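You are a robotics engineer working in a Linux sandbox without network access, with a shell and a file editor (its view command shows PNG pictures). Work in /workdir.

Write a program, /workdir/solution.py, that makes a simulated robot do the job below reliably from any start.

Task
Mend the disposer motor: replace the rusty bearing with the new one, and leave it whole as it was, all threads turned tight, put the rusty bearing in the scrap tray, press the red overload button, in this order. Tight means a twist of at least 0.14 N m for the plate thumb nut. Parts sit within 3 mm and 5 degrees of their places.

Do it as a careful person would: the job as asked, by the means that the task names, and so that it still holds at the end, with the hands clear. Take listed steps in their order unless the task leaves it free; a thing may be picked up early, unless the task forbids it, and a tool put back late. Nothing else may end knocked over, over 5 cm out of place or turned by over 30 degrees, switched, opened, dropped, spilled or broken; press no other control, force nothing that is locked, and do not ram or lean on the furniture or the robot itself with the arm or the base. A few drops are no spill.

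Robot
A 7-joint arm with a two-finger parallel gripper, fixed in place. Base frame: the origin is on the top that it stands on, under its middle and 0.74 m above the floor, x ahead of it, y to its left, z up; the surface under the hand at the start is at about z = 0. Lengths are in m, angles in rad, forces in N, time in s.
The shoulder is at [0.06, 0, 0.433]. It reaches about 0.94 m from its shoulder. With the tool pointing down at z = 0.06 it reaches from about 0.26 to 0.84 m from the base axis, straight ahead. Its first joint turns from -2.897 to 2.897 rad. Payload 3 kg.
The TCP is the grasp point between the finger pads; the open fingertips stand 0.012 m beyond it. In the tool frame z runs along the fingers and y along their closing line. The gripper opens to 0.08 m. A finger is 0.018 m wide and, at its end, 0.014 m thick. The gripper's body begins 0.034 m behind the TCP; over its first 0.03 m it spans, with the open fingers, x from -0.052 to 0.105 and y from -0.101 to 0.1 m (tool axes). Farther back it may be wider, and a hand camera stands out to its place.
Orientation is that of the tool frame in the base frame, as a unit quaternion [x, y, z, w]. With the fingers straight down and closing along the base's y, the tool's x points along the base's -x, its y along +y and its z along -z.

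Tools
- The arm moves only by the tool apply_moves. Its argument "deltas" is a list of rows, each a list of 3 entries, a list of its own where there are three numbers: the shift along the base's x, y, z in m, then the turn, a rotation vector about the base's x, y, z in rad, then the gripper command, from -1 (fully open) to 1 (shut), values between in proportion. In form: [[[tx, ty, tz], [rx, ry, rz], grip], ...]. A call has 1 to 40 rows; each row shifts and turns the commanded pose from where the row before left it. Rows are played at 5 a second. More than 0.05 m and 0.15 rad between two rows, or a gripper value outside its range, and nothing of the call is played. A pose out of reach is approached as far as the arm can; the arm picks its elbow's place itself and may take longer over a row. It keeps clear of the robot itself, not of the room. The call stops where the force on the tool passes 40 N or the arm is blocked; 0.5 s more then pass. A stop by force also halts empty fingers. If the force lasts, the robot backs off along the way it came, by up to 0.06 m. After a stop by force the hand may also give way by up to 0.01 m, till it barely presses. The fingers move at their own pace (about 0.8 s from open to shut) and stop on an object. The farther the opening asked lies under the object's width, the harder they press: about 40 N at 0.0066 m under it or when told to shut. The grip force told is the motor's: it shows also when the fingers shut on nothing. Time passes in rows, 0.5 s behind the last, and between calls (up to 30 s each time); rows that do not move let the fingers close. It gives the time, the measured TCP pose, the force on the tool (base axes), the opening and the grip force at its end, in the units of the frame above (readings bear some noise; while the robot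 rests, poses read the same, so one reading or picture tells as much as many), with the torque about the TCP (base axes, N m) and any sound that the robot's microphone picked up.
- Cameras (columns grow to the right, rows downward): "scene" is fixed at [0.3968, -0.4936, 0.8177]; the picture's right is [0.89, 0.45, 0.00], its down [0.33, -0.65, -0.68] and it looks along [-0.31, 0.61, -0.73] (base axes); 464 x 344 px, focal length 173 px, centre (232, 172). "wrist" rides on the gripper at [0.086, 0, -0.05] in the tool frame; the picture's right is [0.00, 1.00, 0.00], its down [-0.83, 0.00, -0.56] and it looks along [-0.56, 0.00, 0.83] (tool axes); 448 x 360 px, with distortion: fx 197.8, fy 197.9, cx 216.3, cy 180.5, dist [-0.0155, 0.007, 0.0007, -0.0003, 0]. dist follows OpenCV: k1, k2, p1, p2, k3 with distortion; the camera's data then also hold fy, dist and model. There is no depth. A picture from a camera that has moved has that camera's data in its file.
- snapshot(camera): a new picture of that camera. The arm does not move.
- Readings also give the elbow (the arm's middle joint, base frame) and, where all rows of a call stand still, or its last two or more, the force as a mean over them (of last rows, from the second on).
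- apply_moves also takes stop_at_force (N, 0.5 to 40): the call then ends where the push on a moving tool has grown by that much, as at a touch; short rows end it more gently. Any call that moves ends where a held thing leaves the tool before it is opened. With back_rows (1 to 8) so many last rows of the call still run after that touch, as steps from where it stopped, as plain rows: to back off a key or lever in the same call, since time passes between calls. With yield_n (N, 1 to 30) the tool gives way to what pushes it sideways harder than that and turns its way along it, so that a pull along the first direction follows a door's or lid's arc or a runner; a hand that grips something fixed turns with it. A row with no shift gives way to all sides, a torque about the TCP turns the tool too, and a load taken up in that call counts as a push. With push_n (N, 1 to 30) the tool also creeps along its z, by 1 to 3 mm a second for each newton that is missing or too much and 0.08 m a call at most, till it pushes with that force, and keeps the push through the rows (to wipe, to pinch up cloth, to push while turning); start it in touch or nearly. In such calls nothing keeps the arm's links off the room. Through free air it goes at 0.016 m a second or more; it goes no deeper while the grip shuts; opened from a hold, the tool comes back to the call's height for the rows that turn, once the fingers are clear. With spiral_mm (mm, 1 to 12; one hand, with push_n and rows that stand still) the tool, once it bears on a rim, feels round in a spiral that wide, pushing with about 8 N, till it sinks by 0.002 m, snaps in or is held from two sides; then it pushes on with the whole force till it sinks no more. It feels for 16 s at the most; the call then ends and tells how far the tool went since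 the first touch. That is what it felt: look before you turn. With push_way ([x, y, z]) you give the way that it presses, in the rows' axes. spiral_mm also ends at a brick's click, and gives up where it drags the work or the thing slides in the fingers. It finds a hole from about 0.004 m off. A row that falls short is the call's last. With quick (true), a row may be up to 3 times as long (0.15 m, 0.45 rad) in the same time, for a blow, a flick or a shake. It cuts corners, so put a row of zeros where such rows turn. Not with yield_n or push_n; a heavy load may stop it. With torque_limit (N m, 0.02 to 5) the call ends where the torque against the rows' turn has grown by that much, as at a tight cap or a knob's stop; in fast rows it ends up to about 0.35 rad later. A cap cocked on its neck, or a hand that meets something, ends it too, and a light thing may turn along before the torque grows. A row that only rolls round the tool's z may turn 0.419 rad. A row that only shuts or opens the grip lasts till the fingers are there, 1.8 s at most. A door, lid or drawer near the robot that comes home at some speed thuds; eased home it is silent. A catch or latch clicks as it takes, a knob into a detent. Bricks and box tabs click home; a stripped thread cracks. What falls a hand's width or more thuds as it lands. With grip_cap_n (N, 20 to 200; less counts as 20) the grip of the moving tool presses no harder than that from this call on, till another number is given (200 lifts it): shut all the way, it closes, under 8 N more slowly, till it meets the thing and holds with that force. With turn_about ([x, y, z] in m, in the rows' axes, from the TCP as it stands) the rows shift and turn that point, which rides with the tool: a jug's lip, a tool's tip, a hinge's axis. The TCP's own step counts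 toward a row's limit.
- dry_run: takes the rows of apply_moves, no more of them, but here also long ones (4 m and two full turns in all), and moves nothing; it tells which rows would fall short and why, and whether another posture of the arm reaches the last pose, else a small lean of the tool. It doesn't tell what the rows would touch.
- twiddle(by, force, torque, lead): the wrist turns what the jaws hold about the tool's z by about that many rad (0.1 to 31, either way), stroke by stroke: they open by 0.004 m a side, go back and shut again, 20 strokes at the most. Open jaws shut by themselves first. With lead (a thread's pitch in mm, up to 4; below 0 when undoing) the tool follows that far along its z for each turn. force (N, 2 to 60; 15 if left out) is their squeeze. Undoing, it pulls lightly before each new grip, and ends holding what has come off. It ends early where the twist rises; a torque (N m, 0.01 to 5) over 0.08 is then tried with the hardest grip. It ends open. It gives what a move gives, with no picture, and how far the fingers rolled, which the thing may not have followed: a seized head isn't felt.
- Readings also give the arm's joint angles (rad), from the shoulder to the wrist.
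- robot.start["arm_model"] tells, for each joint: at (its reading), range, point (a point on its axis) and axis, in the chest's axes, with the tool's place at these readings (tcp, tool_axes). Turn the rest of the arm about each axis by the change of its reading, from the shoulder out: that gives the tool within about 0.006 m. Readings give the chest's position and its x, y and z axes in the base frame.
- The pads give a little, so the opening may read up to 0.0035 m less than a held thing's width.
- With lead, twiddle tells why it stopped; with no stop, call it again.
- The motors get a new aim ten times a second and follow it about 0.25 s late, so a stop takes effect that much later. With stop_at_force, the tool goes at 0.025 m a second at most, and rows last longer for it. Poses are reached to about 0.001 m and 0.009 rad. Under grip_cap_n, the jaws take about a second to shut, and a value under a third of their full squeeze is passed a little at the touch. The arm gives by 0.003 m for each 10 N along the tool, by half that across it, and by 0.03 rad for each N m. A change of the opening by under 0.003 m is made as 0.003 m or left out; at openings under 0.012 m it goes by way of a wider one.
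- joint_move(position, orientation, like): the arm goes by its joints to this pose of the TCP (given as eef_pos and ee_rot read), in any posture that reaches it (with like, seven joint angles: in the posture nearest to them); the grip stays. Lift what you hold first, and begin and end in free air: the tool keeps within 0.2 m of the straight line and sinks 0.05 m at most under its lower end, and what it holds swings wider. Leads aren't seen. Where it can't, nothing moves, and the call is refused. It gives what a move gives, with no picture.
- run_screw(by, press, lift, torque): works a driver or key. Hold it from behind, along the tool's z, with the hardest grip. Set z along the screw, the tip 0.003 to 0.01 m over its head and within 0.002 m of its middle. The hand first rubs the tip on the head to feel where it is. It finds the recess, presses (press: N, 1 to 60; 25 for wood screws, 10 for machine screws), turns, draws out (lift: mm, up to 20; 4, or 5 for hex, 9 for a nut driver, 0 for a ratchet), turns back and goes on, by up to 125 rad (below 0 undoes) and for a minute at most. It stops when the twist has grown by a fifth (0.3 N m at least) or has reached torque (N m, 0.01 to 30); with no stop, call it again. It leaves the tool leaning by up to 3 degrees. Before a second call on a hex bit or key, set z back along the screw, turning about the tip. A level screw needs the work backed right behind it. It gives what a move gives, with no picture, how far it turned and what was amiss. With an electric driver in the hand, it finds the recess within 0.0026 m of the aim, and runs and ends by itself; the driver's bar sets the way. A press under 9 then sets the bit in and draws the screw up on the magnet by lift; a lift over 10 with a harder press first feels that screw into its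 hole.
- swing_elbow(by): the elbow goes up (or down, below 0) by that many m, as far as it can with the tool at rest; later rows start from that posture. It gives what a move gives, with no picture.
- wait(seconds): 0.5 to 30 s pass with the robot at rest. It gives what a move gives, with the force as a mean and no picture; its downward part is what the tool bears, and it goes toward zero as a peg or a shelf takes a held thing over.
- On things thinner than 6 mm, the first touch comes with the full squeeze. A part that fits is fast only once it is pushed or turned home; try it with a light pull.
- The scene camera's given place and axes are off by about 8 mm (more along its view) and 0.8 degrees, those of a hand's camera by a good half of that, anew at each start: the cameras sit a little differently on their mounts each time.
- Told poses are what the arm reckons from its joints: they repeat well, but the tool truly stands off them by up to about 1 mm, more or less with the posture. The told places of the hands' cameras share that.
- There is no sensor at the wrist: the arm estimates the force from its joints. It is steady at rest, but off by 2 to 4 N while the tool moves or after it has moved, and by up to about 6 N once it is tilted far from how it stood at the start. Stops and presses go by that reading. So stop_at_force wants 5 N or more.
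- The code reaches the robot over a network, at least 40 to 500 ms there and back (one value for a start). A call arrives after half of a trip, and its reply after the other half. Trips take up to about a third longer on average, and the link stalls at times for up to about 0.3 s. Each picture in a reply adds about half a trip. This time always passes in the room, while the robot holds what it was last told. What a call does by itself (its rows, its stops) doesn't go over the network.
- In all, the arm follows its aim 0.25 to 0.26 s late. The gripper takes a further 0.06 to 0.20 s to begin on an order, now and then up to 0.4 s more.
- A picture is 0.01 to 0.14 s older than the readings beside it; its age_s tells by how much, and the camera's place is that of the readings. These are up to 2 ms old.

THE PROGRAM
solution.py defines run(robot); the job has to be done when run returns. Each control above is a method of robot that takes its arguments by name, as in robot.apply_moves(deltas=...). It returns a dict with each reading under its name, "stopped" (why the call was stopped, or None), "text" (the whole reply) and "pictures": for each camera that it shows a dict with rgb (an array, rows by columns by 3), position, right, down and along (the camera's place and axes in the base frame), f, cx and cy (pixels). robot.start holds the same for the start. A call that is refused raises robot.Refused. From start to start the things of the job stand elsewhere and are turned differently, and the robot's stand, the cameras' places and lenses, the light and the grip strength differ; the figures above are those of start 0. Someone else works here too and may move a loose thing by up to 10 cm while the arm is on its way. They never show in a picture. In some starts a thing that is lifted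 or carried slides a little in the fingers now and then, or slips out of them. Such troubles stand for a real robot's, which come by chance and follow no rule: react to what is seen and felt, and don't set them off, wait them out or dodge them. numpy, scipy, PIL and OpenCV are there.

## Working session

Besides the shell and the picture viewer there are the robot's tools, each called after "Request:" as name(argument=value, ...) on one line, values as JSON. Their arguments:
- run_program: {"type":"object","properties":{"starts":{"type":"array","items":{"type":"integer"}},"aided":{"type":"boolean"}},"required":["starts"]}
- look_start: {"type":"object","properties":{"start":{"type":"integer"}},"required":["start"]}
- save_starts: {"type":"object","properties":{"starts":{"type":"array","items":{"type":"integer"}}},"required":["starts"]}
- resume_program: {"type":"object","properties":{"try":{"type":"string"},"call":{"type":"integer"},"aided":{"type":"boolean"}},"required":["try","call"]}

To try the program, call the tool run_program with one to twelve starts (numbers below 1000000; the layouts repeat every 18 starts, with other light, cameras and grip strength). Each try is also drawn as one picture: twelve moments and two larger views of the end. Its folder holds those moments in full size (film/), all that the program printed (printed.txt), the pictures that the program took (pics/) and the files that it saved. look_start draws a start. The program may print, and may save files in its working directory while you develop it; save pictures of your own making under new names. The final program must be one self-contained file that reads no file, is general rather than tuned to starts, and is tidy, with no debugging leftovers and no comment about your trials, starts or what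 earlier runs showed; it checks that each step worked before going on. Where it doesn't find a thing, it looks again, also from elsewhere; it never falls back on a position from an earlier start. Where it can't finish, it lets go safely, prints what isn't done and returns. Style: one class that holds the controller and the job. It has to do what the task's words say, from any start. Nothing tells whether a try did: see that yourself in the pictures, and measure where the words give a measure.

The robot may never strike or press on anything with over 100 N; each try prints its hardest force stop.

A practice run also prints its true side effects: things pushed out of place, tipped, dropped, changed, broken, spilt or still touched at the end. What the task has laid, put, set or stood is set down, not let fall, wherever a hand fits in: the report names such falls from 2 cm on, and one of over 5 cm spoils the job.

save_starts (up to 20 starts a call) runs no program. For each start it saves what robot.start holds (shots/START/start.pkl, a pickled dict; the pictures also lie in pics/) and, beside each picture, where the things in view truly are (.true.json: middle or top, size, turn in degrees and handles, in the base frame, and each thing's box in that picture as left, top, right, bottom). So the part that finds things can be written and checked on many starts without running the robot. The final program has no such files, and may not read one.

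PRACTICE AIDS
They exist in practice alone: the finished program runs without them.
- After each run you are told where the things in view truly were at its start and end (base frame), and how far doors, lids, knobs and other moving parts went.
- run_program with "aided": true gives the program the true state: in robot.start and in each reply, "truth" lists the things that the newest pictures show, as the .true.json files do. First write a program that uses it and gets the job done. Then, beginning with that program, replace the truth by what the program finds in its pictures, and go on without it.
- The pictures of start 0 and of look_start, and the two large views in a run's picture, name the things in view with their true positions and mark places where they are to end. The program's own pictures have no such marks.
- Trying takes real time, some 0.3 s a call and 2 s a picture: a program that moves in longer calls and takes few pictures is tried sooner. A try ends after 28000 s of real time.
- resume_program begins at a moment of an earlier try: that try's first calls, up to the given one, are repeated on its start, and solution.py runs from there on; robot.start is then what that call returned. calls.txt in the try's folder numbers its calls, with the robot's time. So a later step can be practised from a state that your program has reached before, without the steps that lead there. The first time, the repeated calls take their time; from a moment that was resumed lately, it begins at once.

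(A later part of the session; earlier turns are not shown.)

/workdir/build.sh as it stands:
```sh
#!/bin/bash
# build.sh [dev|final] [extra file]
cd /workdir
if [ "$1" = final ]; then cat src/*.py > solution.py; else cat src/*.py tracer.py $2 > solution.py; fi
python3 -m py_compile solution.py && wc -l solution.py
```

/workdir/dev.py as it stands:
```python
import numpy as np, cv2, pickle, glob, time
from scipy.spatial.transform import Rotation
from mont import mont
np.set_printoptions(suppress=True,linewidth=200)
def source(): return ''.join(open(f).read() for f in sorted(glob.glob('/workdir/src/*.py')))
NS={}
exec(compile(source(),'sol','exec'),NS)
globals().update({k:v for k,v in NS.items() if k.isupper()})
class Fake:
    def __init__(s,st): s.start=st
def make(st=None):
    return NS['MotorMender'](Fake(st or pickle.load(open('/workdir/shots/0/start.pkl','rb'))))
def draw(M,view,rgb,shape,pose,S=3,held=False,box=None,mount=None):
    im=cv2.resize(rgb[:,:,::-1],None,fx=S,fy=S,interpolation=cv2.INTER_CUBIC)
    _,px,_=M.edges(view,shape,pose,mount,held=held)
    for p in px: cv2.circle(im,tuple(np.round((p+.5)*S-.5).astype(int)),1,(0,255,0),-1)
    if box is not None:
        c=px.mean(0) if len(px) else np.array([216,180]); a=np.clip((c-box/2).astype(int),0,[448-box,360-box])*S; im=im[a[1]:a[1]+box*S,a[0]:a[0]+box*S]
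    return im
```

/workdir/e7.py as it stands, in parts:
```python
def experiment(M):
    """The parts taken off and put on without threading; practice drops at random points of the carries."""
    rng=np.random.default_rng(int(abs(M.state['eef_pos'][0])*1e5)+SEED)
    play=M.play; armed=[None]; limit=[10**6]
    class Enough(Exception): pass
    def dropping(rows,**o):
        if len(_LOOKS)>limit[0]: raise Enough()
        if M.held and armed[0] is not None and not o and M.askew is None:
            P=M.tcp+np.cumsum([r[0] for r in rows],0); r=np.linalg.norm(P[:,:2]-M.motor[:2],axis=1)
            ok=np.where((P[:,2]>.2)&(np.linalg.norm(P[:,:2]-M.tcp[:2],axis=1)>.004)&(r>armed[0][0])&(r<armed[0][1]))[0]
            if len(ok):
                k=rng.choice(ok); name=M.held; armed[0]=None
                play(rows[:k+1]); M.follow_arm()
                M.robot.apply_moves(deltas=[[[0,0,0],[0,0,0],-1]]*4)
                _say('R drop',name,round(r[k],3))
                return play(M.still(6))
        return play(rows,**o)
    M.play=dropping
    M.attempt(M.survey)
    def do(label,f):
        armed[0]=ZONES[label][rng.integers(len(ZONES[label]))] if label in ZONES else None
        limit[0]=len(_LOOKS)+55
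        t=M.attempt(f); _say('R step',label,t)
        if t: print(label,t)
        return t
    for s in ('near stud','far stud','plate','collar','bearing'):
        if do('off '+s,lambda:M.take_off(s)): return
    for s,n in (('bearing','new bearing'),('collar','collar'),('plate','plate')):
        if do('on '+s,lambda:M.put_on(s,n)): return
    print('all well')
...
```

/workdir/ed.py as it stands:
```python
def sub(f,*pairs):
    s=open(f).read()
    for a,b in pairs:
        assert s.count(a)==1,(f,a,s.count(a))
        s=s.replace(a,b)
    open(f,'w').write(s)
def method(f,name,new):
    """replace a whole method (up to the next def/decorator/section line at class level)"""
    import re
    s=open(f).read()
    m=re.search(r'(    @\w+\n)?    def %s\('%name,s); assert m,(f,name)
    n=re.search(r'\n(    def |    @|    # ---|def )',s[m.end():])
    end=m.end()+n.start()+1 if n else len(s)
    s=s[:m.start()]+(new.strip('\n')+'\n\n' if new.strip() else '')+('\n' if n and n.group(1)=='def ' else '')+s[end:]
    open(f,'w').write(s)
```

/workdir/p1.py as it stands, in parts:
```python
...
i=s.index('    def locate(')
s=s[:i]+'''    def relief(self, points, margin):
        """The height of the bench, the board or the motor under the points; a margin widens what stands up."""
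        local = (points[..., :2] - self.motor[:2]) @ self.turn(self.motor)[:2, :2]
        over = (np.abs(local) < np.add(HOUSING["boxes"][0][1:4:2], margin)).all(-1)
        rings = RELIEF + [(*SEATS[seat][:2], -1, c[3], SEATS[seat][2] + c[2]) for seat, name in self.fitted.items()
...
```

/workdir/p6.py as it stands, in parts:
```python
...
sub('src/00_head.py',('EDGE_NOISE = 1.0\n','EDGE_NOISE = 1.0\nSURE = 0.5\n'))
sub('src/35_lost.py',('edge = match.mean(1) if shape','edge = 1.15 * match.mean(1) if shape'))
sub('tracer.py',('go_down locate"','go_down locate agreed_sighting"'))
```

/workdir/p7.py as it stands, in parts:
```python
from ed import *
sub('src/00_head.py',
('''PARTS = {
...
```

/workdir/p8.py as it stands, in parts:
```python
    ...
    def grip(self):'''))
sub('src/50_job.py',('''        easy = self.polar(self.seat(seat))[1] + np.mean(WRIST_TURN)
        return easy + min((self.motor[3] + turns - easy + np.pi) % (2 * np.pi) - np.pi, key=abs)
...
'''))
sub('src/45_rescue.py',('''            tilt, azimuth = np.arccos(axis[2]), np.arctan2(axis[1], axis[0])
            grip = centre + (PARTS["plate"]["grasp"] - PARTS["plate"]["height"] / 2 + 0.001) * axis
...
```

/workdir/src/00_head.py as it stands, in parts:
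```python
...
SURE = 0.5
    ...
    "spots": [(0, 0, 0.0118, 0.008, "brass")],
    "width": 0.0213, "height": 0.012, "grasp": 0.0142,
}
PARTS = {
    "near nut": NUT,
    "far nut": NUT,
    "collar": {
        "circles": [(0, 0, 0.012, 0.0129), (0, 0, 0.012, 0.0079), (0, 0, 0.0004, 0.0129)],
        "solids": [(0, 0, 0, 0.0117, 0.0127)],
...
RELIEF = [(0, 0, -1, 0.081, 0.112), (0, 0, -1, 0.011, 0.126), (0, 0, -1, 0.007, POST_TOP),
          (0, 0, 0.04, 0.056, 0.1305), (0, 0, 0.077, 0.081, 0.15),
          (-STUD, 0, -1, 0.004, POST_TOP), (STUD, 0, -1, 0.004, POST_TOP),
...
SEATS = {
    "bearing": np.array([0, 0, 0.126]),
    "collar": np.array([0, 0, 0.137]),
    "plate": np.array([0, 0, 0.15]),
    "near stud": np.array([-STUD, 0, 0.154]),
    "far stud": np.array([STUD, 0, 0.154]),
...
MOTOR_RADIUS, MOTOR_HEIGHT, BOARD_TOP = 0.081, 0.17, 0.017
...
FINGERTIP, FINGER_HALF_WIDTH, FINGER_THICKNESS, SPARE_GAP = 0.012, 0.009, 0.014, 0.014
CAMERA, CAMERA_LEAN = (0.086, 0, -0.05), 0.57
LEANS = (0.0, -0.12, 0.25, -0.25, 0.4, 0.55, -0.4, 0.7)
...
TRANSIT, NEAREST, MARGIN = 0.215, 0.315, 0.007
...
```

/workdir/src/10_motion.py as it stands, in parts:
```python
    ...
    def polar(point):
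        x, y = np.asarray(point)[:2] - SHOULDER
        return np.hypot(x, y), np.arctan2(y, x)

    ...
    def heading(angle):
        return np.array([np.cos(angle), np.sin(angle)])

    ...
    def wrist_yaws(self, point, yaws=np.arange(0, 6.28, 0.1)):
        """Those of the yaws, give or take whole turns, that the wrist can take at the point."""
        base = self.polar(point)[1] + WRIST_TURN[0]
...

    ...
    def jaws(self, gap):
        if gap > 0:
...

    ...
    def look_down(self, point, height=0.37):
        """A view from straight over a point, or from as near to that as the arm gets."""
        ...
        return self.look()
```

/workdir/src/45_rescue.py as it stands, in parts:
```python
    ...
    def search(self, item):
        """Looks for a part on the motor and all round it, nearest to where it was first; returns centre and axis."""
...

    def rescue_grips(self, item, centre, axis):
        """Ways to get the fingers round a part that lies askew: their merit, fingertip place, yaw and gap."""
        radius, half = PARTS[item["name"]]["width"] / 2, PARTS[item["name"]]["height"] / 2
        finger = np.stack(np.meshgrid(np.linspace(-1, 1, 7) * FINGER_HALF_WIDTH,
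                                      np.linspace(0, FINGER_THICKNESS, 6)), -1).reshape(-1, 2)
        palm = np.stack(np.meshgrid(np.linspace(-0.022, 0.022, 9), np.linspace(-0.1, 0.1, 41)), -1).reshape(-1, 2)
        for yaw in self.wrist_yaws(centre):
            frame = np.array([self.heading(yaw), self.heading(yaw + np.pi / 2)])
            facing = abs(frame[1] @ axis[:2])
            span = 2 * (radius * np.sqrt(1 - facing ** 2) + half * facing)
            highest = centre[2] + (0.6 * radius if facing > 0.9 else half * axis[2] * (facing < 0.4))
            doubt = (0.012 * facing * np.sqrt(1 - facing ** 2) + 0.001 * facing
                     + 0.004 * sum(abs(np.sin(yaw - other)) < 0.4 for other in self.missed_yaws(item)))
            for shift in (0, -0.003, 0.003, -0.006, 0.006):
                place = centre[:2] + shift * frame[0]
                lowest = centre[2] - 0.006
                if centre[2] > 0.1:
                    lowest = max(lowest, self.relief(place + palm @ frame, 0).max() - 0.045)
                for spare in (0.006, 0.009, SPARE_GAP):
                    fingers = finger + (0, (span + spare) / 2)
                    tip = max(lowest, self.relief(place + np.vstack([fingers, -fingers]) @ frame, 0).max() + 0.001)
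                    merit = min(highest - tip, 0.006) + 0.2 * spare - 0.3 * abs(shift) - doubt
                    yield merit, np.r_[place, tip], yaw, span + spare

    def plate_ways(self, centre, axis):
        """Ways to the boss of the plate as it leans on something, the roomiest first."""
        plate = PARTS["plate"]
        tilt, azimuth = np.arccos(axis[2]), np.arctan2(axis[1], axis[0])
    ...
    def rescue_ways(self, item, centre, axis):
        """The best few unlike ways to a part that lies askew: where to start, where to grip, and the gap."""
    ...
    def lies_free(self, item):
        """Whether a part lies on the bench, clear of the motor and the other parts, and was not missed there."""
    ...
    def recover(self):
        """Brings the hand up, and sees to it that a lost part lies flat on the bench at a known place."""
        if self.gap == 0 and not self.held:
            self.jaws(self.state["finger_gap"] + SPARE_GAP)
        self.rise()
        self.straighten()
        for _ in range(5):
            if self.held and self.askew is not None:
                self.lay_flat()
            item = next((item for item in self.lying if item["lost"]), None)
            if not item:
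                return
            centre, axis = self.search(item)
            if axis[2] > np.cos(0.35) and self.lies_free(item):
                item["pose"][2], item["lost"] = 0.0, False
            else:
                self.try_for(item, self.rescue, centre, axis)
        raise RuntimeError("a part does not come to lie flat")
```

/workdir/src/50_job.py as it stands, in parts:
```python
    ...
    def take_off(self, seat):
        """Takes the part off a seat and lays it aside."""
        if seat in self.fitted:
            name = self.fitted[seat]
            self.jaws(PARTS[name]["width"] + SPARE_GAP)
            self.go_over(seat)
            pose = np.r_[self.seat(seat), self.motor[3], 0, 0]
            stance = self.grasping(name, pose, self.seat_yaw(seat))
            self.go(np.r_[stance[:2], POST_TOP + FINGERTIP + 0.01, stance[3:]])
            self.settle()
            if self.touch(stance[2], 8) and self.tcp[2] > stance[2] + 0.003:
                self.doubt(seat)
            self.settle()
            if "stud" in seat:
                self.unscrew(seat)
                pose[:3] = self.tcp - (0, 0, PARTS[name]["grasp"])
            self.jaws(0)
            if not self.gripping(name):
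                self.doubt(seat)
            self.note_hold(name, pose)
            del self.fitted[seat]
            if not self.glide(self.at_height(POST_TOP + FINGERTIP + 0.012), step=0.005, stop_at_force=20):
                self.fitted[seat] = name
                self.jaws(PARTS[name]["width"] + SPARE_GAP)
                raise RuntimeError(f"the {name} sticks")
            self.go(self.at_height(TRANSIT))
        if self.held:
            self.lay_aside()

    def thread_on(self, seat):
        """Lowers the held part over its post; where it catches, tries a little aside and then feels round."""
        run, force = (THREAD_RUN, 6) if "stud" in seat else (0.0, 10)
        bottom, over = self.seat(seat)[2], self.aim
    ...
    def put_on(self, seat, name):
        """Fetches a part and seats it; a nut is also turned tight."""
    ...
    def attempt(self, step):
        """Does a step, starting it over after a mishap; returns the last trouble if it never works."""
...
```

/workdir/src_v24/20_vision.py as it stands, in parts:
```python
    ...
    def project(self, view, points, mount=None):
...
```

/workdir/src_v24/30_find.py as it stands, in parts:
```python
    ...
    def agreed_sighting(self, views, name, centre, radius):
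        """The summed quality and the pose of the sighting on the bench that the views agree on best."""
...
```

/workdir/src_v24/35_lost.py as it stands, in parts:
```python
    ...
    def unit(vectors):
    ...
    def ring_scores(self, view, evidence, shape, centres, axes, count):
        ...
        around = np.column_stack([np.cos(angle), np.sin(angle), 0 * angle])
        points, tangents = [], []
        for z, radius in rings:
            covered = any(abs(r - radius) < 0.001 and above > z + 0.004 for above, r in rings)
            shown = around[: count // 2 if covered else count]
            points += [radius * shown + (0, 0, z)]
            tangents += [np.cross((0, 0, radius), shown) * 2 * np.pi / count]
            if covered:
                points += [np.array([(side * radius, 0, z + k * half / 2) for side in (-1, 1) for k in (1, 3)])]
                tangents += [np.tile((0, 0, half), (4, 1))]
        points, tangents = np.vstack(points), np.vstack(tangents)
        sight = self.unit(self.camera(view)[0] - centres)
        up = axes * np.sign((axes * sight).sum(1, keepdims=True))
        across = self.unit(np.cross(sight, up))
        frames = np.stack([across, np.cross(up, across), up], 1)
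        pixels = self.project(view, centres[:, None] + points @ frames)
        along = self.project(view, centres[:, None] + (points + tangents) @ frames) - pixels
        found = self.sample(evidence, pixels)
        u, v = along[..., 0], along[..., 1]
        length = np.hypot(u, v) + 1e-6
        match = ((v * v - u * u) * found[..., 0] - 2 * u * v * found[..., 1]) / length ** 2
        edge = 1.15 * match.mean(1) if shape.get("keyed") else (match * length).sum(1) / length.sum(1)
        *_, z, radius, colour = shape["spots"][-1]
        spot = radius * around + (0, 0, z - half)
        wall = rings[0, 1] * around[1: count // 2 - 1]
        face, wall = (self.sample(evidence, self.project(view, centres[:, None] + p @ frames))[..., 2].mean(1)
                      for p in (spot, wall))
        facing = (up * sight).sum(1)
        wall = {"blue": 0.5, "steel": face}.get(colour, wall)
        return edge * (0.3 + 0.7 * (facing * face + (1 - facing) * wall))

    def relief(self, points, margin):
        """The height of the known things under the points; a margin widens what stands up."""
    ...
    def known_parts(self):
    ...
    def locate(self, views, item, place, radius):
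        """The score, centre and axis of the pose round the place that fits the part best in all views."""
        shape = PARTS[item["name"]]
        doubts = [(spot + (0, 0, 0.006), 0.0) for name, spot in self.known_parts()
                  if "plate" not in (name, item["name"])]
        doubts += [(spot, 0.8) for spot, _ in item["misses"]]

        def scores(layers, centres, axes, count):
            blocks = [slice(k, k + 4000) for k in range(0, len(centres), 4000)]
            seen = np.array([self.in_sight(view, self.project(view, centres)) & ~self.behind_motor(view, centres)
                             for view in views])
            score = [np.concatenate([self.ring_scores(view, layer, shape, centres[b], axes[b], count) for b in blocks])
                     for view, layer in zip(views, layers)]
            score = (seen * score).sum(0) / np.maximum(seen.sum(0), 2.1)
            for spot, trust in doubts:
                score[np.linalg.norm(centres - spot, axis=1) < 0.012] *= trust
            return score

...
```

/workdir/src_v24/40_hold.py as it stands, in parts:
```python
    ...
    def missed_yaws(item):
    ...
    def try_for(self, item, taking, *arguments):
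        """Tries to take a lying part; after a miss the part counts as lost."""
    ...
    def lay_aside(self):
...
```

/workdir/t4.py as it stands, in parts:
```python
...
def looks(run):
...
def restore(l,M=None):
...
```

```bash
cd /workdir && cat > t27.py <<'E'
from t4 import *
import re,os
os.environ['OMP_NUM_THREADS']='1'
from multiprocessing import Pool
KEY={'nut':'nut','near nut':'nut','far nut':'nut','collar':'collar','rusty bearing':'rusty','new bearing':'new','plate':'end plate'}
def cases(run):
    out=[];snaps=[];seen=[]
    for l in open(f'runs/{run}/log.txt'):
        m=re.search(r'> search \{name:([a-z ]+),',l)
        if m: name=m.group(1)
        m=re.search(r'#(\d+) snap',l)
        if m: snaps.append(int(m.group(1)))
        m=re.search(r'< locate \(([0-9.]+),\[([^]]*)\]',l)
        if m and float(m.group(1))>.2:
            c=np.array(m.group(2).split(),float)
            if not any(n==name and np.linalg.norm(c-o)<.01 for n,o in seen):
                seen.append((name,c)); out.append((run,name,snaps[-3:],c))
    return out
_L={}
def one(c):
    run,name,ns,c0=c
    if run not in _L: _L.clear(); _L[run]=looks(run)
    L=_L[run]; V=[restore(L[n]) for n in ns]; M=V[0][0]; views=[v[1] for v in V]
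    if not M.lying or 'lost' not in M.lying[0]: return ''
    fix=lambda n:'near nut' if n=='nut' else n
    M.fitted={k:fix(v) for k,v in M.fitted.items()}; M.lying=[dict(i,name=fix(i['name'])) for i in M.lying]
    item=next((i for i in M.lying if i['lost']),None) or M.lying[0]; item['lost']=True; item['misses']=[]
    sc,c1,a1=M.locate(views,item,c0[:2],.011)
    T=[t for n in ns for t in L[n]['truth'] or [] if KEY[name] in t['name'] and not any(np.linalg.norm((p-t['centre'])[:2])<.005 for nm,p in M.known_parts() if KEY[nm]==KEY[name])]
    ok=False;tt=0
    if T:
        t=min(T,key=lambda t:np.linalg.norm(c1-t['centre'])); e=(c1-t['centre'])*1000; tt=t.get('tilt') or 0; tt=min(tt,180-tt)
        ok=np.linalg.norm(e[:2])<(8 if name=='plate' else 5) and abs(e[2])<12
    return (KEY[name],ok,ok and tt>30,round(sc,2),c1.round(3).tolist(),round(a1[2],2),run,ns[0])
if __name__=='__main__':
    C=[c for a in sys.argv[1].split(',') for r in sorted(glob.glob(f'runs/{a}_*')) if os.path.exists(r+'/looks.pkl') for c in cases(r[5:])]
    R=[r for r in Pool(2).map(one,C,4) if r]
    pickle.dump(R,open('/tmp/t27.pkl','wb'))
    for n in sorted({r[0] for r in R}):
        for lab,f in (('flat',lambda r:r[1] and not r[2]),('tilted',lambda r:r[2]),('false',lambda r:not r[1])):
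            s=sorted((r[3] for r in R if r[0]==n and f(r)),reverse=lab=='false')
            print(n,lab,len(s),' '.join('%d'%(100*x) for x in s[:22]))
E
time python3 t27.py 021,023,024,026
```

```text
collar flat 16 54 56 56 62 63 65 68 74 75 78 80 80 81 81 85 88
collar tilted 11 42 47 49 51 52 53 54 55 56 56 66
collar false 115 109 102 102 90 75 74 73 68 67 65 61 57 56 56 56 56 56 55 55 54 54 53
end plate flat 8 45 53 57 59 60 63 66 68
end plate tilted 6 41 49 52 53 54 56
end plate false 50 64 59 50 50 48 46 46 46 44 44 43 42 42 42 42 40 38 37 37 37 36 35
new flat 7 34 56 57 57 60 71 74
new tilted 1 70
new false 14 51 44 43 43 43 42 42 42 40 39 37 35 28 1
nut flat 42 39 41 70 73 74 74 75 76 79 79 80 81 81 81 82 82 82 82 82 82 83 83
nut tilted 4 21 26 38 49
nut false 27 85 84 80 74 71 71 70 69 67 42 34 27 21 19 18 11 11 10 10 9 9 9
rusty flat 6 51 52 53 55 57 62
rusty tilted 1 44
rusty false 14 55 53 48 48 47 44 44 44 43 43 37 36 15 1
real	6m9.009s
user	11m16.079s
sys	0m49.847s
```

```bash
cd /workdir && cp /tmp/t27.pkl /tmp/t27_base.pkl && cp -r src src_v26 && cat > p9.py <<'E'
from ed import *
sub('src/35_lost.py',
("""        match = ((v * v - u * u) * found[..., 0] - 2 * u * v * found[..., 1]) / length ** 2
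        edge = 1.15 * match.mean(1) if shape.get("keyed") else (match * length).sum(1) / length.sum(1)
""","""        way = np.stack([v * v - u * u, -2 * u * v], -1) / length[..., None] ** 2
        match = (way * found[..., :2]).sum(-1)
        if shape.get("keyed"):
            edge = 1.15 * match.mean(1)
        else:
            lengthwise = (way * self.unit((way * length[..., None]).sum(1, keepdims=True))).sum(-1)
            sides, ends = ((match * weight).sum(1) / weight.sum(1)
                           for weight in (length * (1 + lengthwise), length * (1 - lengthwise)))
            edge = np.sqrt(np.maximum(sides, 0) * np.maximum(ends, 0))
"""),
("""        doubts = [(spot + (0, 0, 0.006), 0.0) for name, spot in self.known_parts()
                  if "plate" not in (name, item["name"])]
""","""        doubts = [(spot, 0.0) for name, spot in self.known_parts()
                  if "plate" not in (name, item["name"]) and name != self.fitted.get("bearing")]
"""),
("score[np.linalg.norm(centres - spot, axis=1) < 0.012] *= trust","score[np.linalg.norm((centres - spot)[:, :2], axis=1) < 0.012] *= trust"))
sub('src/00_head.py',("(0, 0, 0.04, 0.056, 0.1305)","(0, 0, 0.0442, 0.057, 0.131)"))
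E
python3 p9.py && time python3 t27.py 021,023,024,026
```

```text
collar flat 16 54 56 56 63 65 68 69 75 77 77 80 81 81 81 85 88
collar tilted 11 40 48 51 52 52 55 56 56 57 59 64
collar false 115 50 48 41 37 36 35 35 35 33 33 33 33 31 31 31 30 28 26 26 26 25 25
end plate flat 8 45 53 57 59 60 63 66 68
end plate tilted 6 41 49 52 53 54 56
end plate false 50 64 59 50 50 48 46 46 46 44 44 43 42 42 42 42 40 38 37 37 37 36 35
new flat 7 34 56 57 57 60 72 74
new tilted 1 71
new false 14 50 30 30 28 28 23 20 17 16 15 15 11 11 1
nut flat 42 39 41 70 73 74 74 75 76 79 79 80 80 81 81 82 82 82 82 82 82 83 83
nut tilted 4 19 25 36 49
nut false 27 85 84 49 36 32 27 26 25 21 20 18 14 12 7 6 6 6 5 5 5 4 4
rusty flat 6 51 52 53 55 57 62
rusty tilted 1 45
rusty false 14 53 34 31 28 26 26 25 23 19 16 16 12 9 1
real	7m2.649s
user	13m4.659s
sys	0m44.555s
```

```bash
cd /workdir && python3 - <<'E'
import pickle
R=pickle.load(open('/tmp/t27.pkl','rb'))
for r in R:
    if (not r[1] and r[3]>.4 and r[0]!='end plate') or (r[0]=='nut' and r[1] and r[3]<.6) or (r[0]=='end plate' and not r[1] and r[3]>.47): print(r)
E
cat > t28.py <<'E'
from t4 import *
ims=[]
for a in sys.argv[1:]:
    run,n0,x,y,z=a.split(':'); L=looks(run); ns=[n for n in sorted(L) if n>=int(n0)][:3]
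    row=[]
    for n in ns:
        M,v,rgb=restore(L[n]); p=M.project(v,np.array([x,y,z],float)).round().astype(int); h=28
        im=np.pad(rgb[:,:,::-1],((h+400,h+400),(h+400,h+400),(0,0)))[p[1]+400:p[1]+400+2*h,p[0]+400:p[0]+400+2*h]
        row.append(cv2.resize(im,(168,168),interpolation=cv2.INTER_CUBIC))
    ims.append(np.hstack(row))
if len(ims)%2: ims.append(0*ims[0])
cv2.imwrite('/tmp/v.png',np.vstack([np.hstack(ims[k:k+2]) for k in range(0,len(ims),2)]))
E
```

```text
('end plate', np.False_, np.False_, np.float64(0.5), [0.415, 0.108, 0.097], np.float64(0.0), '021_start7', 219)
('nut', np.False_, np.False_, np.float64(0.49), [0.478, -0.039, 0.022], np.float64(0.98), '023_start10', 203)
('nut', np.True_, True, np.float64(0.49), [0.502, 0.101, 0.008], np.float64(0.9), '023_start10', 264)
('nut', np.True_, True, np.float64(0.36), [0.494, 0.102, 0.012], np.float64(0.13), '023_start10', 315)
('nut', False, False, np.float64(0.85), [0.635, -0.091, 0.005], np.float64(1.0), '023_start15', 237)
('end plate', np.False_, np.False_, np.float64(0.5), [0.69, 0.154, 0.077], np.float64(0.38), '023_start15', 340)
('end plate', np.False_, np.False_, np.float64(0.59), [0.14, 0.339, 0.08], np.float64(0.0), '023_start4', 299)
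('nut', np.True_, False, np.float64(0.39), [0.424, -0.084, 0.006], np.float64(1.0), '023_start7', 426)
('new', np.False_, np.False_, np.float64(0.5), [0.497, 0.113, 0.131], np.float64(1.0), '023_start7', 664)
('end plate', np.False_, np.False_, np.float64(0.48), [0.413, 0.11, 0.083], np.float64(0.0), '023_start7', 912)
('end plate', False, False, np.float64(0.64), [0.549, 0.021, 0.01], np.float64(1.0), '024_start39', 375)
('nut', False, False, np.float64(0.84), [0.46, 0.188, 0.166], np.float64(1.0), '024_start53', 95)
('rusty', False, False, np.float64(0.53), [0.519, 0.152, 0.131], np.float64(1.0), '024_start53', 270)
('collar', np.False_, np.False_, np.float64(0.5), [0.545, 0.094, 0.014], np.float64(0.2), '026_start0', 331)
('nut', np.True_, True, np.float64(0.25), [0.815, -0.02, 0.008], np.float64(0.93), '026_start12', 233)
('nut', np.True_, True, np.float64(0.19), [0.536, 0.043, 0.012], np.float64(0.07), '026_start14', 182)
('nut', np.True_, False, np.float64(0.41), [0.39, 0.352, 0.007], np.float64(0.95), '026_start5', 179)
('collar', np.False_, np.False_, np.float64(0.48), [0.666, -0.018, 0.018], np.float64(0.99), '026_start7', 422)
('collar', np.False_, np.False_, np.float64(0.41), [0.522, 0.208, 0.033], np.float64(0.2), '026_start8', 434)
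```

```bash
cd /workdir && python3 t28.py 023_start10:315:0.494:0.102:0.012 026_start14:182:0.536:0.043:0.012 026_start12:233:0.815:-0.02:0.008 026_start5:179:0.39:0.352:0.007 026_start0:331:0.545:0.094:0.014 026_start7:422:0.666:-0.018:0.018; grep -n "< agreed\|< locate\|> search\|> rescue\|lay_flat" runs/026_start14/log.txt | sed -n 2,7p | cut -c1-200
```

```text
215:> search {name:far nut,pose:[0.5099 0.1084 0.2155 0.0000 0.0000 0.0000],lost:True,misses:()}
226: < agreed_sighting (0.3349,[0.5371 0.0452 -0.0001 0.0000 0.0000 0.0000])
227: < locate (0.2073,[0.5347 0.0423 0.0119],[-0.9703 -0.2329 0.0650])
237: < agreed_sighting (1.383,[0.5346 0.0417 0.0002 0.0000 0.0000 0.0000])
294:> search {name:collar,pose:[0.5192 0.1574 0.2142 0.0000 0.0000 0.0000],lost:True,misses:()}
305: < agreed_sighting (0,[0.0000 0.0000 0.0000 0.0000 0.0000 0.0000])
```

View /tmp/v.png

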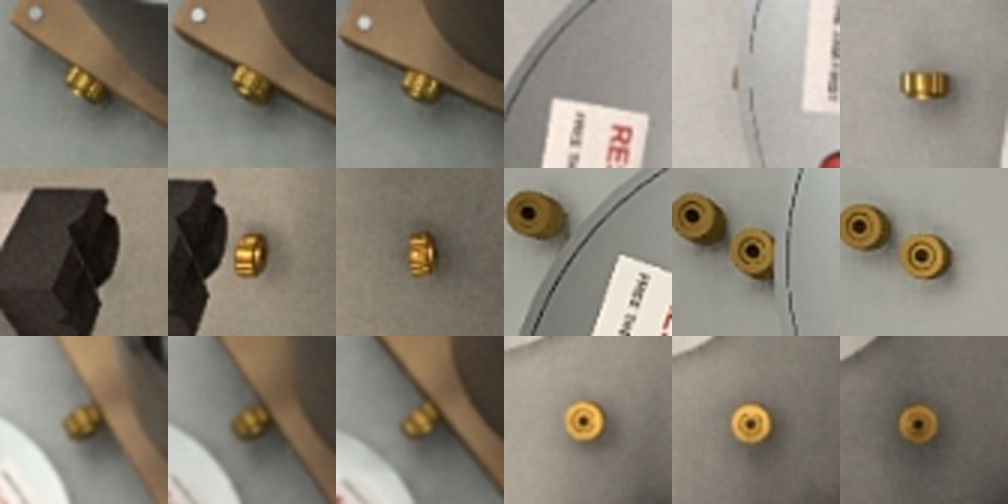

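```bash
cd /workdir && cat > t29.py <<'E'
from t4 import *
import re,os
os.environ['OMP_NUM_THREADS']='1'
from multiprocessing import Pool
def cases(run):
    out=[];snaps=[];name=None;L=None
    for l in open(f'runs/{run}/log.txt'):
        m=re.search(r'> search \{name:([a-z ]+),',l)
        if m: name=m.group(1)
        m=re.search(r'#(\d+) snap',l)
        if m: snaps.append(int(m.group(1)))
        if '< agreed' in l and name and 'nut' in name:
            L=L or looks(run); ns=snaps[-3:]
            T=[t for n in ns for t in L[n]['truth'] or [] if 'nut' in t['name'] and 30<(t.get('tilt') or 0)<150]
            if len(T)>1: out.append((run,ns,T[0]['centre'],len(T),l.split('(')[1][:4]))
    return out[:4]
def one(c):
    run,ns,c0,k,ag=c; L=looks(run); V=[restore(L[n]) for n in ns]; M=V[0][0]; views=[v[1] for v in V]
    fix=lambda n:'near nut' if n=='nut' else n
    M.fitted={k:fix(v) for k,v in M.fitted.items()}; M.lying=[dict(i,name=fix(i['name'])) for i in M.lying]
    item=next((i for i in M.lying if i['lost']),None) or M.lying[0]; item['lost']=True; item['misses']=[]
    sc,c1,a1=M.locate(views,item,np.array(c0[:2]),.015)
    votes=M.agreed_sighting(views,'near nut',np.array(c0[:2]),.25)
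    return f'{run}:{ns[0]} views{k} score {sc:.2f} e{((c1-c0)*1000).round().astype(int).tolist()} az{np.degrees(np.arctan2(a1[1],a1[0]))%180:.0f} z{a1[2]:.2f} votes {votes[0]:.2f}'
if __name__=='__main__':
    C=[c for a in sys.argv[1].split(',') for r in sorted(glob.glob(f'runs/{a}_*')) if os.path.exists(r+'/looks.pkl') for c in cases(r[5:])]
    print('\n'.join(Pool(2).map(one,C,1)))
E
python3 t29.py 021,022,023,026
cat > p10.py <<'E'
from ed import *
sub('src/35_lost.py',
("""                points += [np.array([(side * radius, 0, z + k * half / 2) for side in (-1, 1) for k in (1, 3)])]
                tangents += [np.tile((0, 0, half), (4, 1))]
""","""                ribs = np.vstack([(-1, 0, 0), (1, 0, 0), *shown[1:-1] * shape.get("knurled", 0)][: 2 + (count // 2 - 2) * shape.get("knurled", 0)])
                points += [radius * ribs + (0, 0, z + k * half / 2) for k in (1, 3)]
                tangents += [np.tile((0, 0, half), (2 * len(ribs), 1))]
"""))
sub('src/00_head.py',('"width": 0.0213, "height": 0.012, "grasp": 0.0142,','"width": 0.0213, "height": 0.012, "grasp": 0.0142, "knurled": True,'))
E
python3 p10.py; echo; python3 t29.py 021,022,023,026
```

```text
026_start0:187 views3 score 0.52 e[-1, -1, 3] az45 z0.13 votes 1.18
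026_start0:208 views3 score 0.54 e[-1, -1, 3] az44 z0.22 votes 0.87
026_start0:236 views3 score 0.54 e[-2, 0, 1] az48 z0.18 votes 2.67
026_start12:178 views3 score 0.00 e[-7, -11, -4] az0 z1.00 votes 0.00
026_start12:184 views3 score 0.49 e[-1, 0, 3] az95 z0.08 votes 0.76
026_start12:205 views3 score 0.18 e[0, 0, -1] az8 z0.85 votes 0.37
026_start12:227 views3 score 0.14 e[-1, 0, 0] az108 z0.14 votes 0.40
026_start14:188 views3 score 0.48 e[0, 0, 2] az13 z0.09 votes 1.36

026_start0:187 views3 score 0.34 e[0, -2, -1] az59 z0.99 votes 1.18
026_start0:208 views3 score 0.36 e[0, 0, -4] az38 z0.96 votes 0.87
026_start0:236 views3 score 0.41 e[0, 0, -3] az24 z0.91 votes 2.67
026_start12:178 views3 score 0.00 e[-7, -11, -4] az0 z1.00 votes 0.00
026_start12:184 views3 score 0.36 e[1, 0, 1] az14 z0.75 votes 0.76
026_start12:205 views3 score 0.18 e[1, 0, -1] az3 z0.79 votes 0.37
026_start12:227 views3 score 0.13 e[0, -1, 0] az3 z0.80 votes 0.40
026_start14:188 views3 score 0.41 e[0, 1, -4] az53 z0.98 votes 1.36
```

```bash
cd /workdir && cat > p11.py <<'E'
from ed import *
sub('src/35_lost.py',
("""                ribs = np.vstack([(-1, 0, 0), (1, 0, 0), *shown[1:-1] * shape.get("knurled", 0)][: 2 + (count // 2 - 2) * shape.get("knurled", 0)])
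                points += [radius * ribs + (0, 0, z + k * half / 2) for k in (1, 3)]
                tangents += [np.tile((0, 0, half), (2 * len(ribs), 1))]
""","""                points += [np.array([(side * radius, 0, z + k * half / 2) for side in (-1, 1) for k in (1, 3)])]
                tangents += [np.tile((0, 0, half), (4, 1))]
"""))
sub('src/00_head.py',(' "knurled": True,',''))
f='src/45_rescue.py'
method(f,'search','''
    def look_for(self, item, place, height):
        """The score, centre and axis of the likeliest pose of a part in three views from over the place."""
        angle = self.polar(self.motor)[1]
        views = [self.look_down(place + 0.05 * self.heading(angle + k * np.pi / 1.5), height) for k in (1, 0, 2)]
        votes, pose = self.agreed_sighting(views, item["name"], place, 0.25)
        flat = (0.3 * votes * self.lies_free(dict(item, pose=pose)),
                np.r_[pose[:2], PARTS[item["name"]]["height"] / 2], np.array([0.0, 0.0, 1.0]))
        if flat[0] >= SURE:
            return flat
        return max(flat, self.locate(views, item, place, 0.17), key=lambda result: result[0])

    def search(self, item):
        """Looks for a part on the motor and all round it, nearest to where it was first; returns centre and axis."""
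        last, middle = item["pose"][:2], self.motor[:2]
        bearing = np.arctan2(*(last - middle)[::-1])
        places = [middle] + [middle + 0.19 * self.heading(bearing + k * np.pi / 3) for k in range(6)]
        places += [last] * int(np.linalg.norm(last - middle) > 0.24)
        self.jaws(0.08)
        found = []
        for place in sorted(places, key=lambda place: np.linalg.norm(place - last)):
            found.append(self.look_for(item, place, TRANSIT if place is middle else 0.25))
            if found[-1][0] >= SURE:
                break
        else:
            likeliest = sorted(found, key=lambda result: -result[0])[:2]
            found += [self.look_for(item, centre[:2], TRANSIT) for _, centre, _ in likeliest]
        score, centre, axis = max(found, key=lambda result: result[0])
        if score < 0.6 * SURE:
            raise RuntimeError(f"the {item['name']} was not found")
        item["pose"] = np.r_[centre[:2], centre[2] - PARTS[item["name"]]["height"] / 2, 0, 0, 0]
        return centre, axis
''')
method(f,'rescue_grips','''
    def rescue_grips(self, item, centre, axis):
        """Ways to get the fingers round a part that lies askew: their merit, fingertip place, yaw and gap."""
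        radius, half = PARTS[item["name"]]["width"] / 2, PARTS[item["name"]]["height"] / 2
        palm = np.stack(np.meshgrid(np.linspace(-0.022, 0.022, 12), np.linspace(-0.1, 0.1, 51)), -1).reshape(-1, 2)
        shifts = np.arange(-7, 8) * 0.0015
        outward = np.arctan2(*(centre - self.motor[:3])[1::-1])
        for yaw in self.wrist_yaws(centre, outward + np.arange(64) * np.pi / 32):
            frame = np.array([self.heading(yaw), self.heading(yaw + np.pi / 2)])
            facing = abs(frame[1] @ axis[:2])
            span = 2 * (radius * np.sqrt(1 - facing ** 2) + half * facing)
            highest = centre[2] + (0.6 * radius if facing > 0.9 else half * axis[2] * (facing < 0.4))
            doubt = (0.012 * facing * np.sqrt(1 - facing ** 2) + 0.001 * facing
                     + 0.004 * sum(abs(np.sin(yaw - other)) < 0.4 for other in self.missed_yaws(item)))
            places = centre[:2] + shifts[:, None] * frame[0]
            lowest = centre[2] - 0.006
            if centre[2] > 0.1:
                lowest = np.maximum(lowest, self.relief(places[:, None] + palm @ frame, 0).max(1) - PALM_HEIGHT)
            for spare in (0.004, 0.006, 0.009, SPARE_GAP):
                swept = np.stack(np.meshgrid(np.linspace(-1, 1, 7) * FINGER_HALF_WIDTH, span / 2 + np.linspace(
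                    0, spare / 2 + FINGER_THICKNESS, 7)), -1).reshape(-1, 2)
                under = self.relief(places[:, None] + np.vstack([swept, -swept]) @ frame, 0.0005).max(1)
                tips = np.maximum(lowest, under + 0.0005)
                merits = np.minimum(highest - tips, 0.006) + 0.2 * spare - 0.3 * np.abs(shifts) - doubt
                best = merits.argmax()
                yield merits[best], np.r_[places[best], tips[best]], yaw, span + spare
''')
sub(f,("""            if not item:
                return
            centre, axis = self.search(item)
            if axis[2] > np.cos(0.35) and self.lies_free(item):
                item["pose"][2], item["lost"] = 0.0, False
            else:
                self.try_for(item, self.rescue, centre, axis)
""","""            if not item:
                return
            if self.held:
                self.lay_aside()
            centre, axis = self.search(item)
            if axis[2] > np.cos(0.35) and self.lies_free(item):
                item["pose"][2], item["lost"] = 0.0, False
                continue
            if 0.1 < centre[2] < SEATS["bearing"][2] and axis[2] > np.cos(0.6):
                self.take_off("bearing")
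            self.try_for(item, self.rescue, centre, axis)
"""))
sub('src/00_head.py',("CAMERA, CAMERA_LEAN =","PALM_HEIGHT = 0.045\nCAMERA, CAMERA_LEAN ="))
sub('src/50_job.py',("""        if self.held:
            self.lay_aside()
        if name == "plate":
""","""        if self.held:
            self.lay_aside()
        if seat == "collar" and "bearing" not in self.fitted:
            self.put_on("bearing", "new bearing")
        if name == "plate":
"""))
E
python3 p11.py && cat > t30.py <<'E'
from t4 import *
import re
for run in sys.argv[2:]:
    T=open(f'runs/{run}/log.txt').read(); L=looks(run)
    for d in re.finditer('R drop (%s)'%sys.argv[1],T):
        name=d.group(1); U=T[d.start():]
        m=next((m for m in re.finditer(r'< locate \([0-9.]+,\[([^]]*)\],\[([^]]*)\]',U) if float(m.group(1).split()[2])>.1),None)
        if not m: continue
        n=int(re.findall(r'#(\d+) snap',U[:m.start()])[-1]); M,v,_=restore(L[n]); o=np.r_[M.motor[:2],0]
        c=np.array(m.group(1).split(),float); a=np.array(m.group(2).split(),float)
        item=next(i for i in M.lying if i['lost']); item['misses']=[]
        if c[2]<.126 and a[2]>np.cos(.6): M.fitted.pop('bearing',None)
        t0=time.time(); W=M.rescue_ways(item,c,a); az=lambda p:np.degrees(np.arctan2(*(p[:3]-o)[1::-1]))
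        print(run[9:],name,'r%.1f z%.1f ax%.2f rel%.0f'%(np.hypot(*(c-o)[:2])*1e3,c[2]*1e3,a[2],(np.degrees(np.arctan2(a[1],a[0]))-az(c)+90)%180-90),'bearing' in M.fitted,'%.1fs'%(time.time()-t0),
          *['| u%.1f tip%.1f yaw%.0f gap%.1f'%(np.hypot(*(s[:3]-o)[:2])*1e3,(s[2]-.012)*1e3,(np.degrees(s[3])-az(c)+90)%180-90,g*1e3) for _,s,g in W[:2]])
E
python3 t30.py "collar|rusty bearing" $(ls -d runs/026_* | sed 's#runs/##')
```

```text
0 collar r27.9 z125.8 ax0.03 rel-3 True 0.6s | u21.9 tip121.0 yaw0 gap32.6 | u21.9 tip121.0 yaw0 gap32.6
1 collar r29.6 z126.2 ax0.60 rel-7 True 0.6s | u22.1 tip121.0 yaw0 gap33.1 | u29.6 tip131.5 yaw17 gap42.5
10 collar r29.5 z119.7 ax1.00 rel-45 False 0.5s | u20.5 tip121.0 yaw0 gap35.6 | u29.5 tip131.5 yaw-51 gap40.1
11 collar r33.4 z126.6 ax0.02 rel4 True 0.5s | u22.9 tip121.0 yaw0 gap30.9 | u33.4 tip137.5 yaw-84 gap21.7
12 collar r80.3 z124.9 ax0.18 rel-2 True 0.5s | u90.8 tip118.9 yaw0 gap40.4 | u90.8 tip118.9 yaw0 gap40.4
12 rusty bearing r72.1 z124.7 ax0.26 rel-2 True 0.4s | u73.5 tip131.5 yaw-84 gap33.0 | u74.4 tip131.5 yaw79 gap33.4
12 collar r72.1 z124.7 ax0.26 rel-2 True 0.4s | u73.5 tip131.5 yaw-84 gap33.0 | u74.4 tip131.5 yaw79 gap33.4
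14 collar r28.6 z126.8 ax0.50 rel2 True 0.5s | u22.6 tip121.0 yaw0 gap30.4 | u28.6 tip131.5 yaw6 gap40.6
15 collar r78.6 z155.1 ax1.00 rel7 True 0.5s | u78.6 tip150.5 yaw6 gap40.0 | u78.6 tip150.5 yaw6 gap40.0
15 rusty bearing r19.0 z129.6 ax0.02 rel6 False 0.5s | u16.0 tip123.6 yaw6 gap39.1 | u16.0 tip123.6 yaw6 gap39.1
3 collar r65.7 z124.5 ax0.18 rel-13 True 0.6s | u55.2 tip131.5 yaw6 gap34.4 | u55.2 tip131.5 yaw6 gap34.4
4 collar r29.2 z120.2 ax1.00 rel15 False 0.4s | u20.2 tip121.0 yaw0 gap35.3 | u20.2 tip121.0 yaw0 gap35.3
5 collar r24.1 z126.8 ax0.05 rel12 True 0.5s | u22.6 tip121.0 yaw0 gap31.9 | u26.9 tip131.5 yaw17 gap40.9
7 collar r28.8 z119.0 ax1.00 rel-79 False 0.4s | u19.8 tip121.0 yaw0 gap35.3 | u19.8 tip121.0 yaw0 gap35.3
8 collar r34.2 z127.2 ax0.61 rel3 True 0.4s | u32.7 tip131.5 yaw0 gap40.5 | u34.2 tip131.5 yaw-17 gap42.3
```

```bash
cd /workdir && cat > p12.py <<'E'
from ed import *
sub('src/45_rescue.py',
("""                under = self.relief(places[:, None] + np.vstack([swept, -swept]) @ frame, 0.0005).max(1)
                tips = np.maximum(lowest, under + 0.0005)
""","""                swept = places[:, None] + np.vstack([swept, -swept]) @ frame
                past_wall = (np.linalg.norm(swept - self.motor[:2], axis=-1) > MOTOR_RADIUS) & (centre[2] > 0.1)
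                under = np.maximum(self.relief(swept, 0.0005), past_wall * SEATS["plate"][2]).max(1)
                tips = np.maximum(lowest, under + 0.0005)
"""))
E
python3 p12.py && python3 t30.py "collar|rusty bearing" 026_start12 026_start3 026_start15 && python3 - <<'E'
s=open('/workdir/e7.py').read()
s=s.replace("int(abs(M.state['eef_pos'][0])*1e5)+SEED","int(M.robot.start['pictures']['wrist']['rgb'].sum())+SEED")
s=s[:s.index("    for s,n in (('bearing'")]+'''    for s,n in (('bearing','new bearing'),('collar','collar'),('plate','plate'),('near stud','near nut'),('far stud','far nut')):
        if do('on '+s,lambda:M.put_on(s,n)): return
    if do('scrap',M.scrap) or do('press',M.press_button): return
    M.attempt(M.withdraw)
    print('all well')
SEED=3
IN,RIM,FAR=(.015,.06),(.075,.11),(.13,.25)
ZONES={'off far stud':[RIM,FAR],'off collar':[IN],'off bearing':[IN],'on bearing':[IN,FAR],'on collar':[IN,FAR],'on plate':[(.02,.2)]}
'''
open('/workdir/e7.py','w').write(s)
E
./build.sh dev e7.py
```

```text
12 collar r80.3 z124.9 ax0.18 rel-2 True 0.6s
12 rusty bearing r72.1 z124.7 ax0.26 rel-2 True 0.6s
12 collar r72.1 z124.7 ax0.26 rel-2 True 0.6s
3 collar r65.7 z124.5 ax0.18 rel-13 True 0.5s | u55.2 tip131.5 yaw6 gap34.4 | u55.2 tip131.5 yaw6 gap34.4
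15 collar r78.6 z155.1 ax1.00 rel7 True 0.5s | u78.6 tip150.5 yaw6 gap40.0 | u78.6 tip150.5 yaw6 gap40.0
15 rusty bearing r19.0 z129.6 ax0.02 rel6 False 0.5s | u16.0 tip123.6 yaw6 gap39.1 | u16.0 tip123.6 yaw6 gap39.1
1697 solution.py
```

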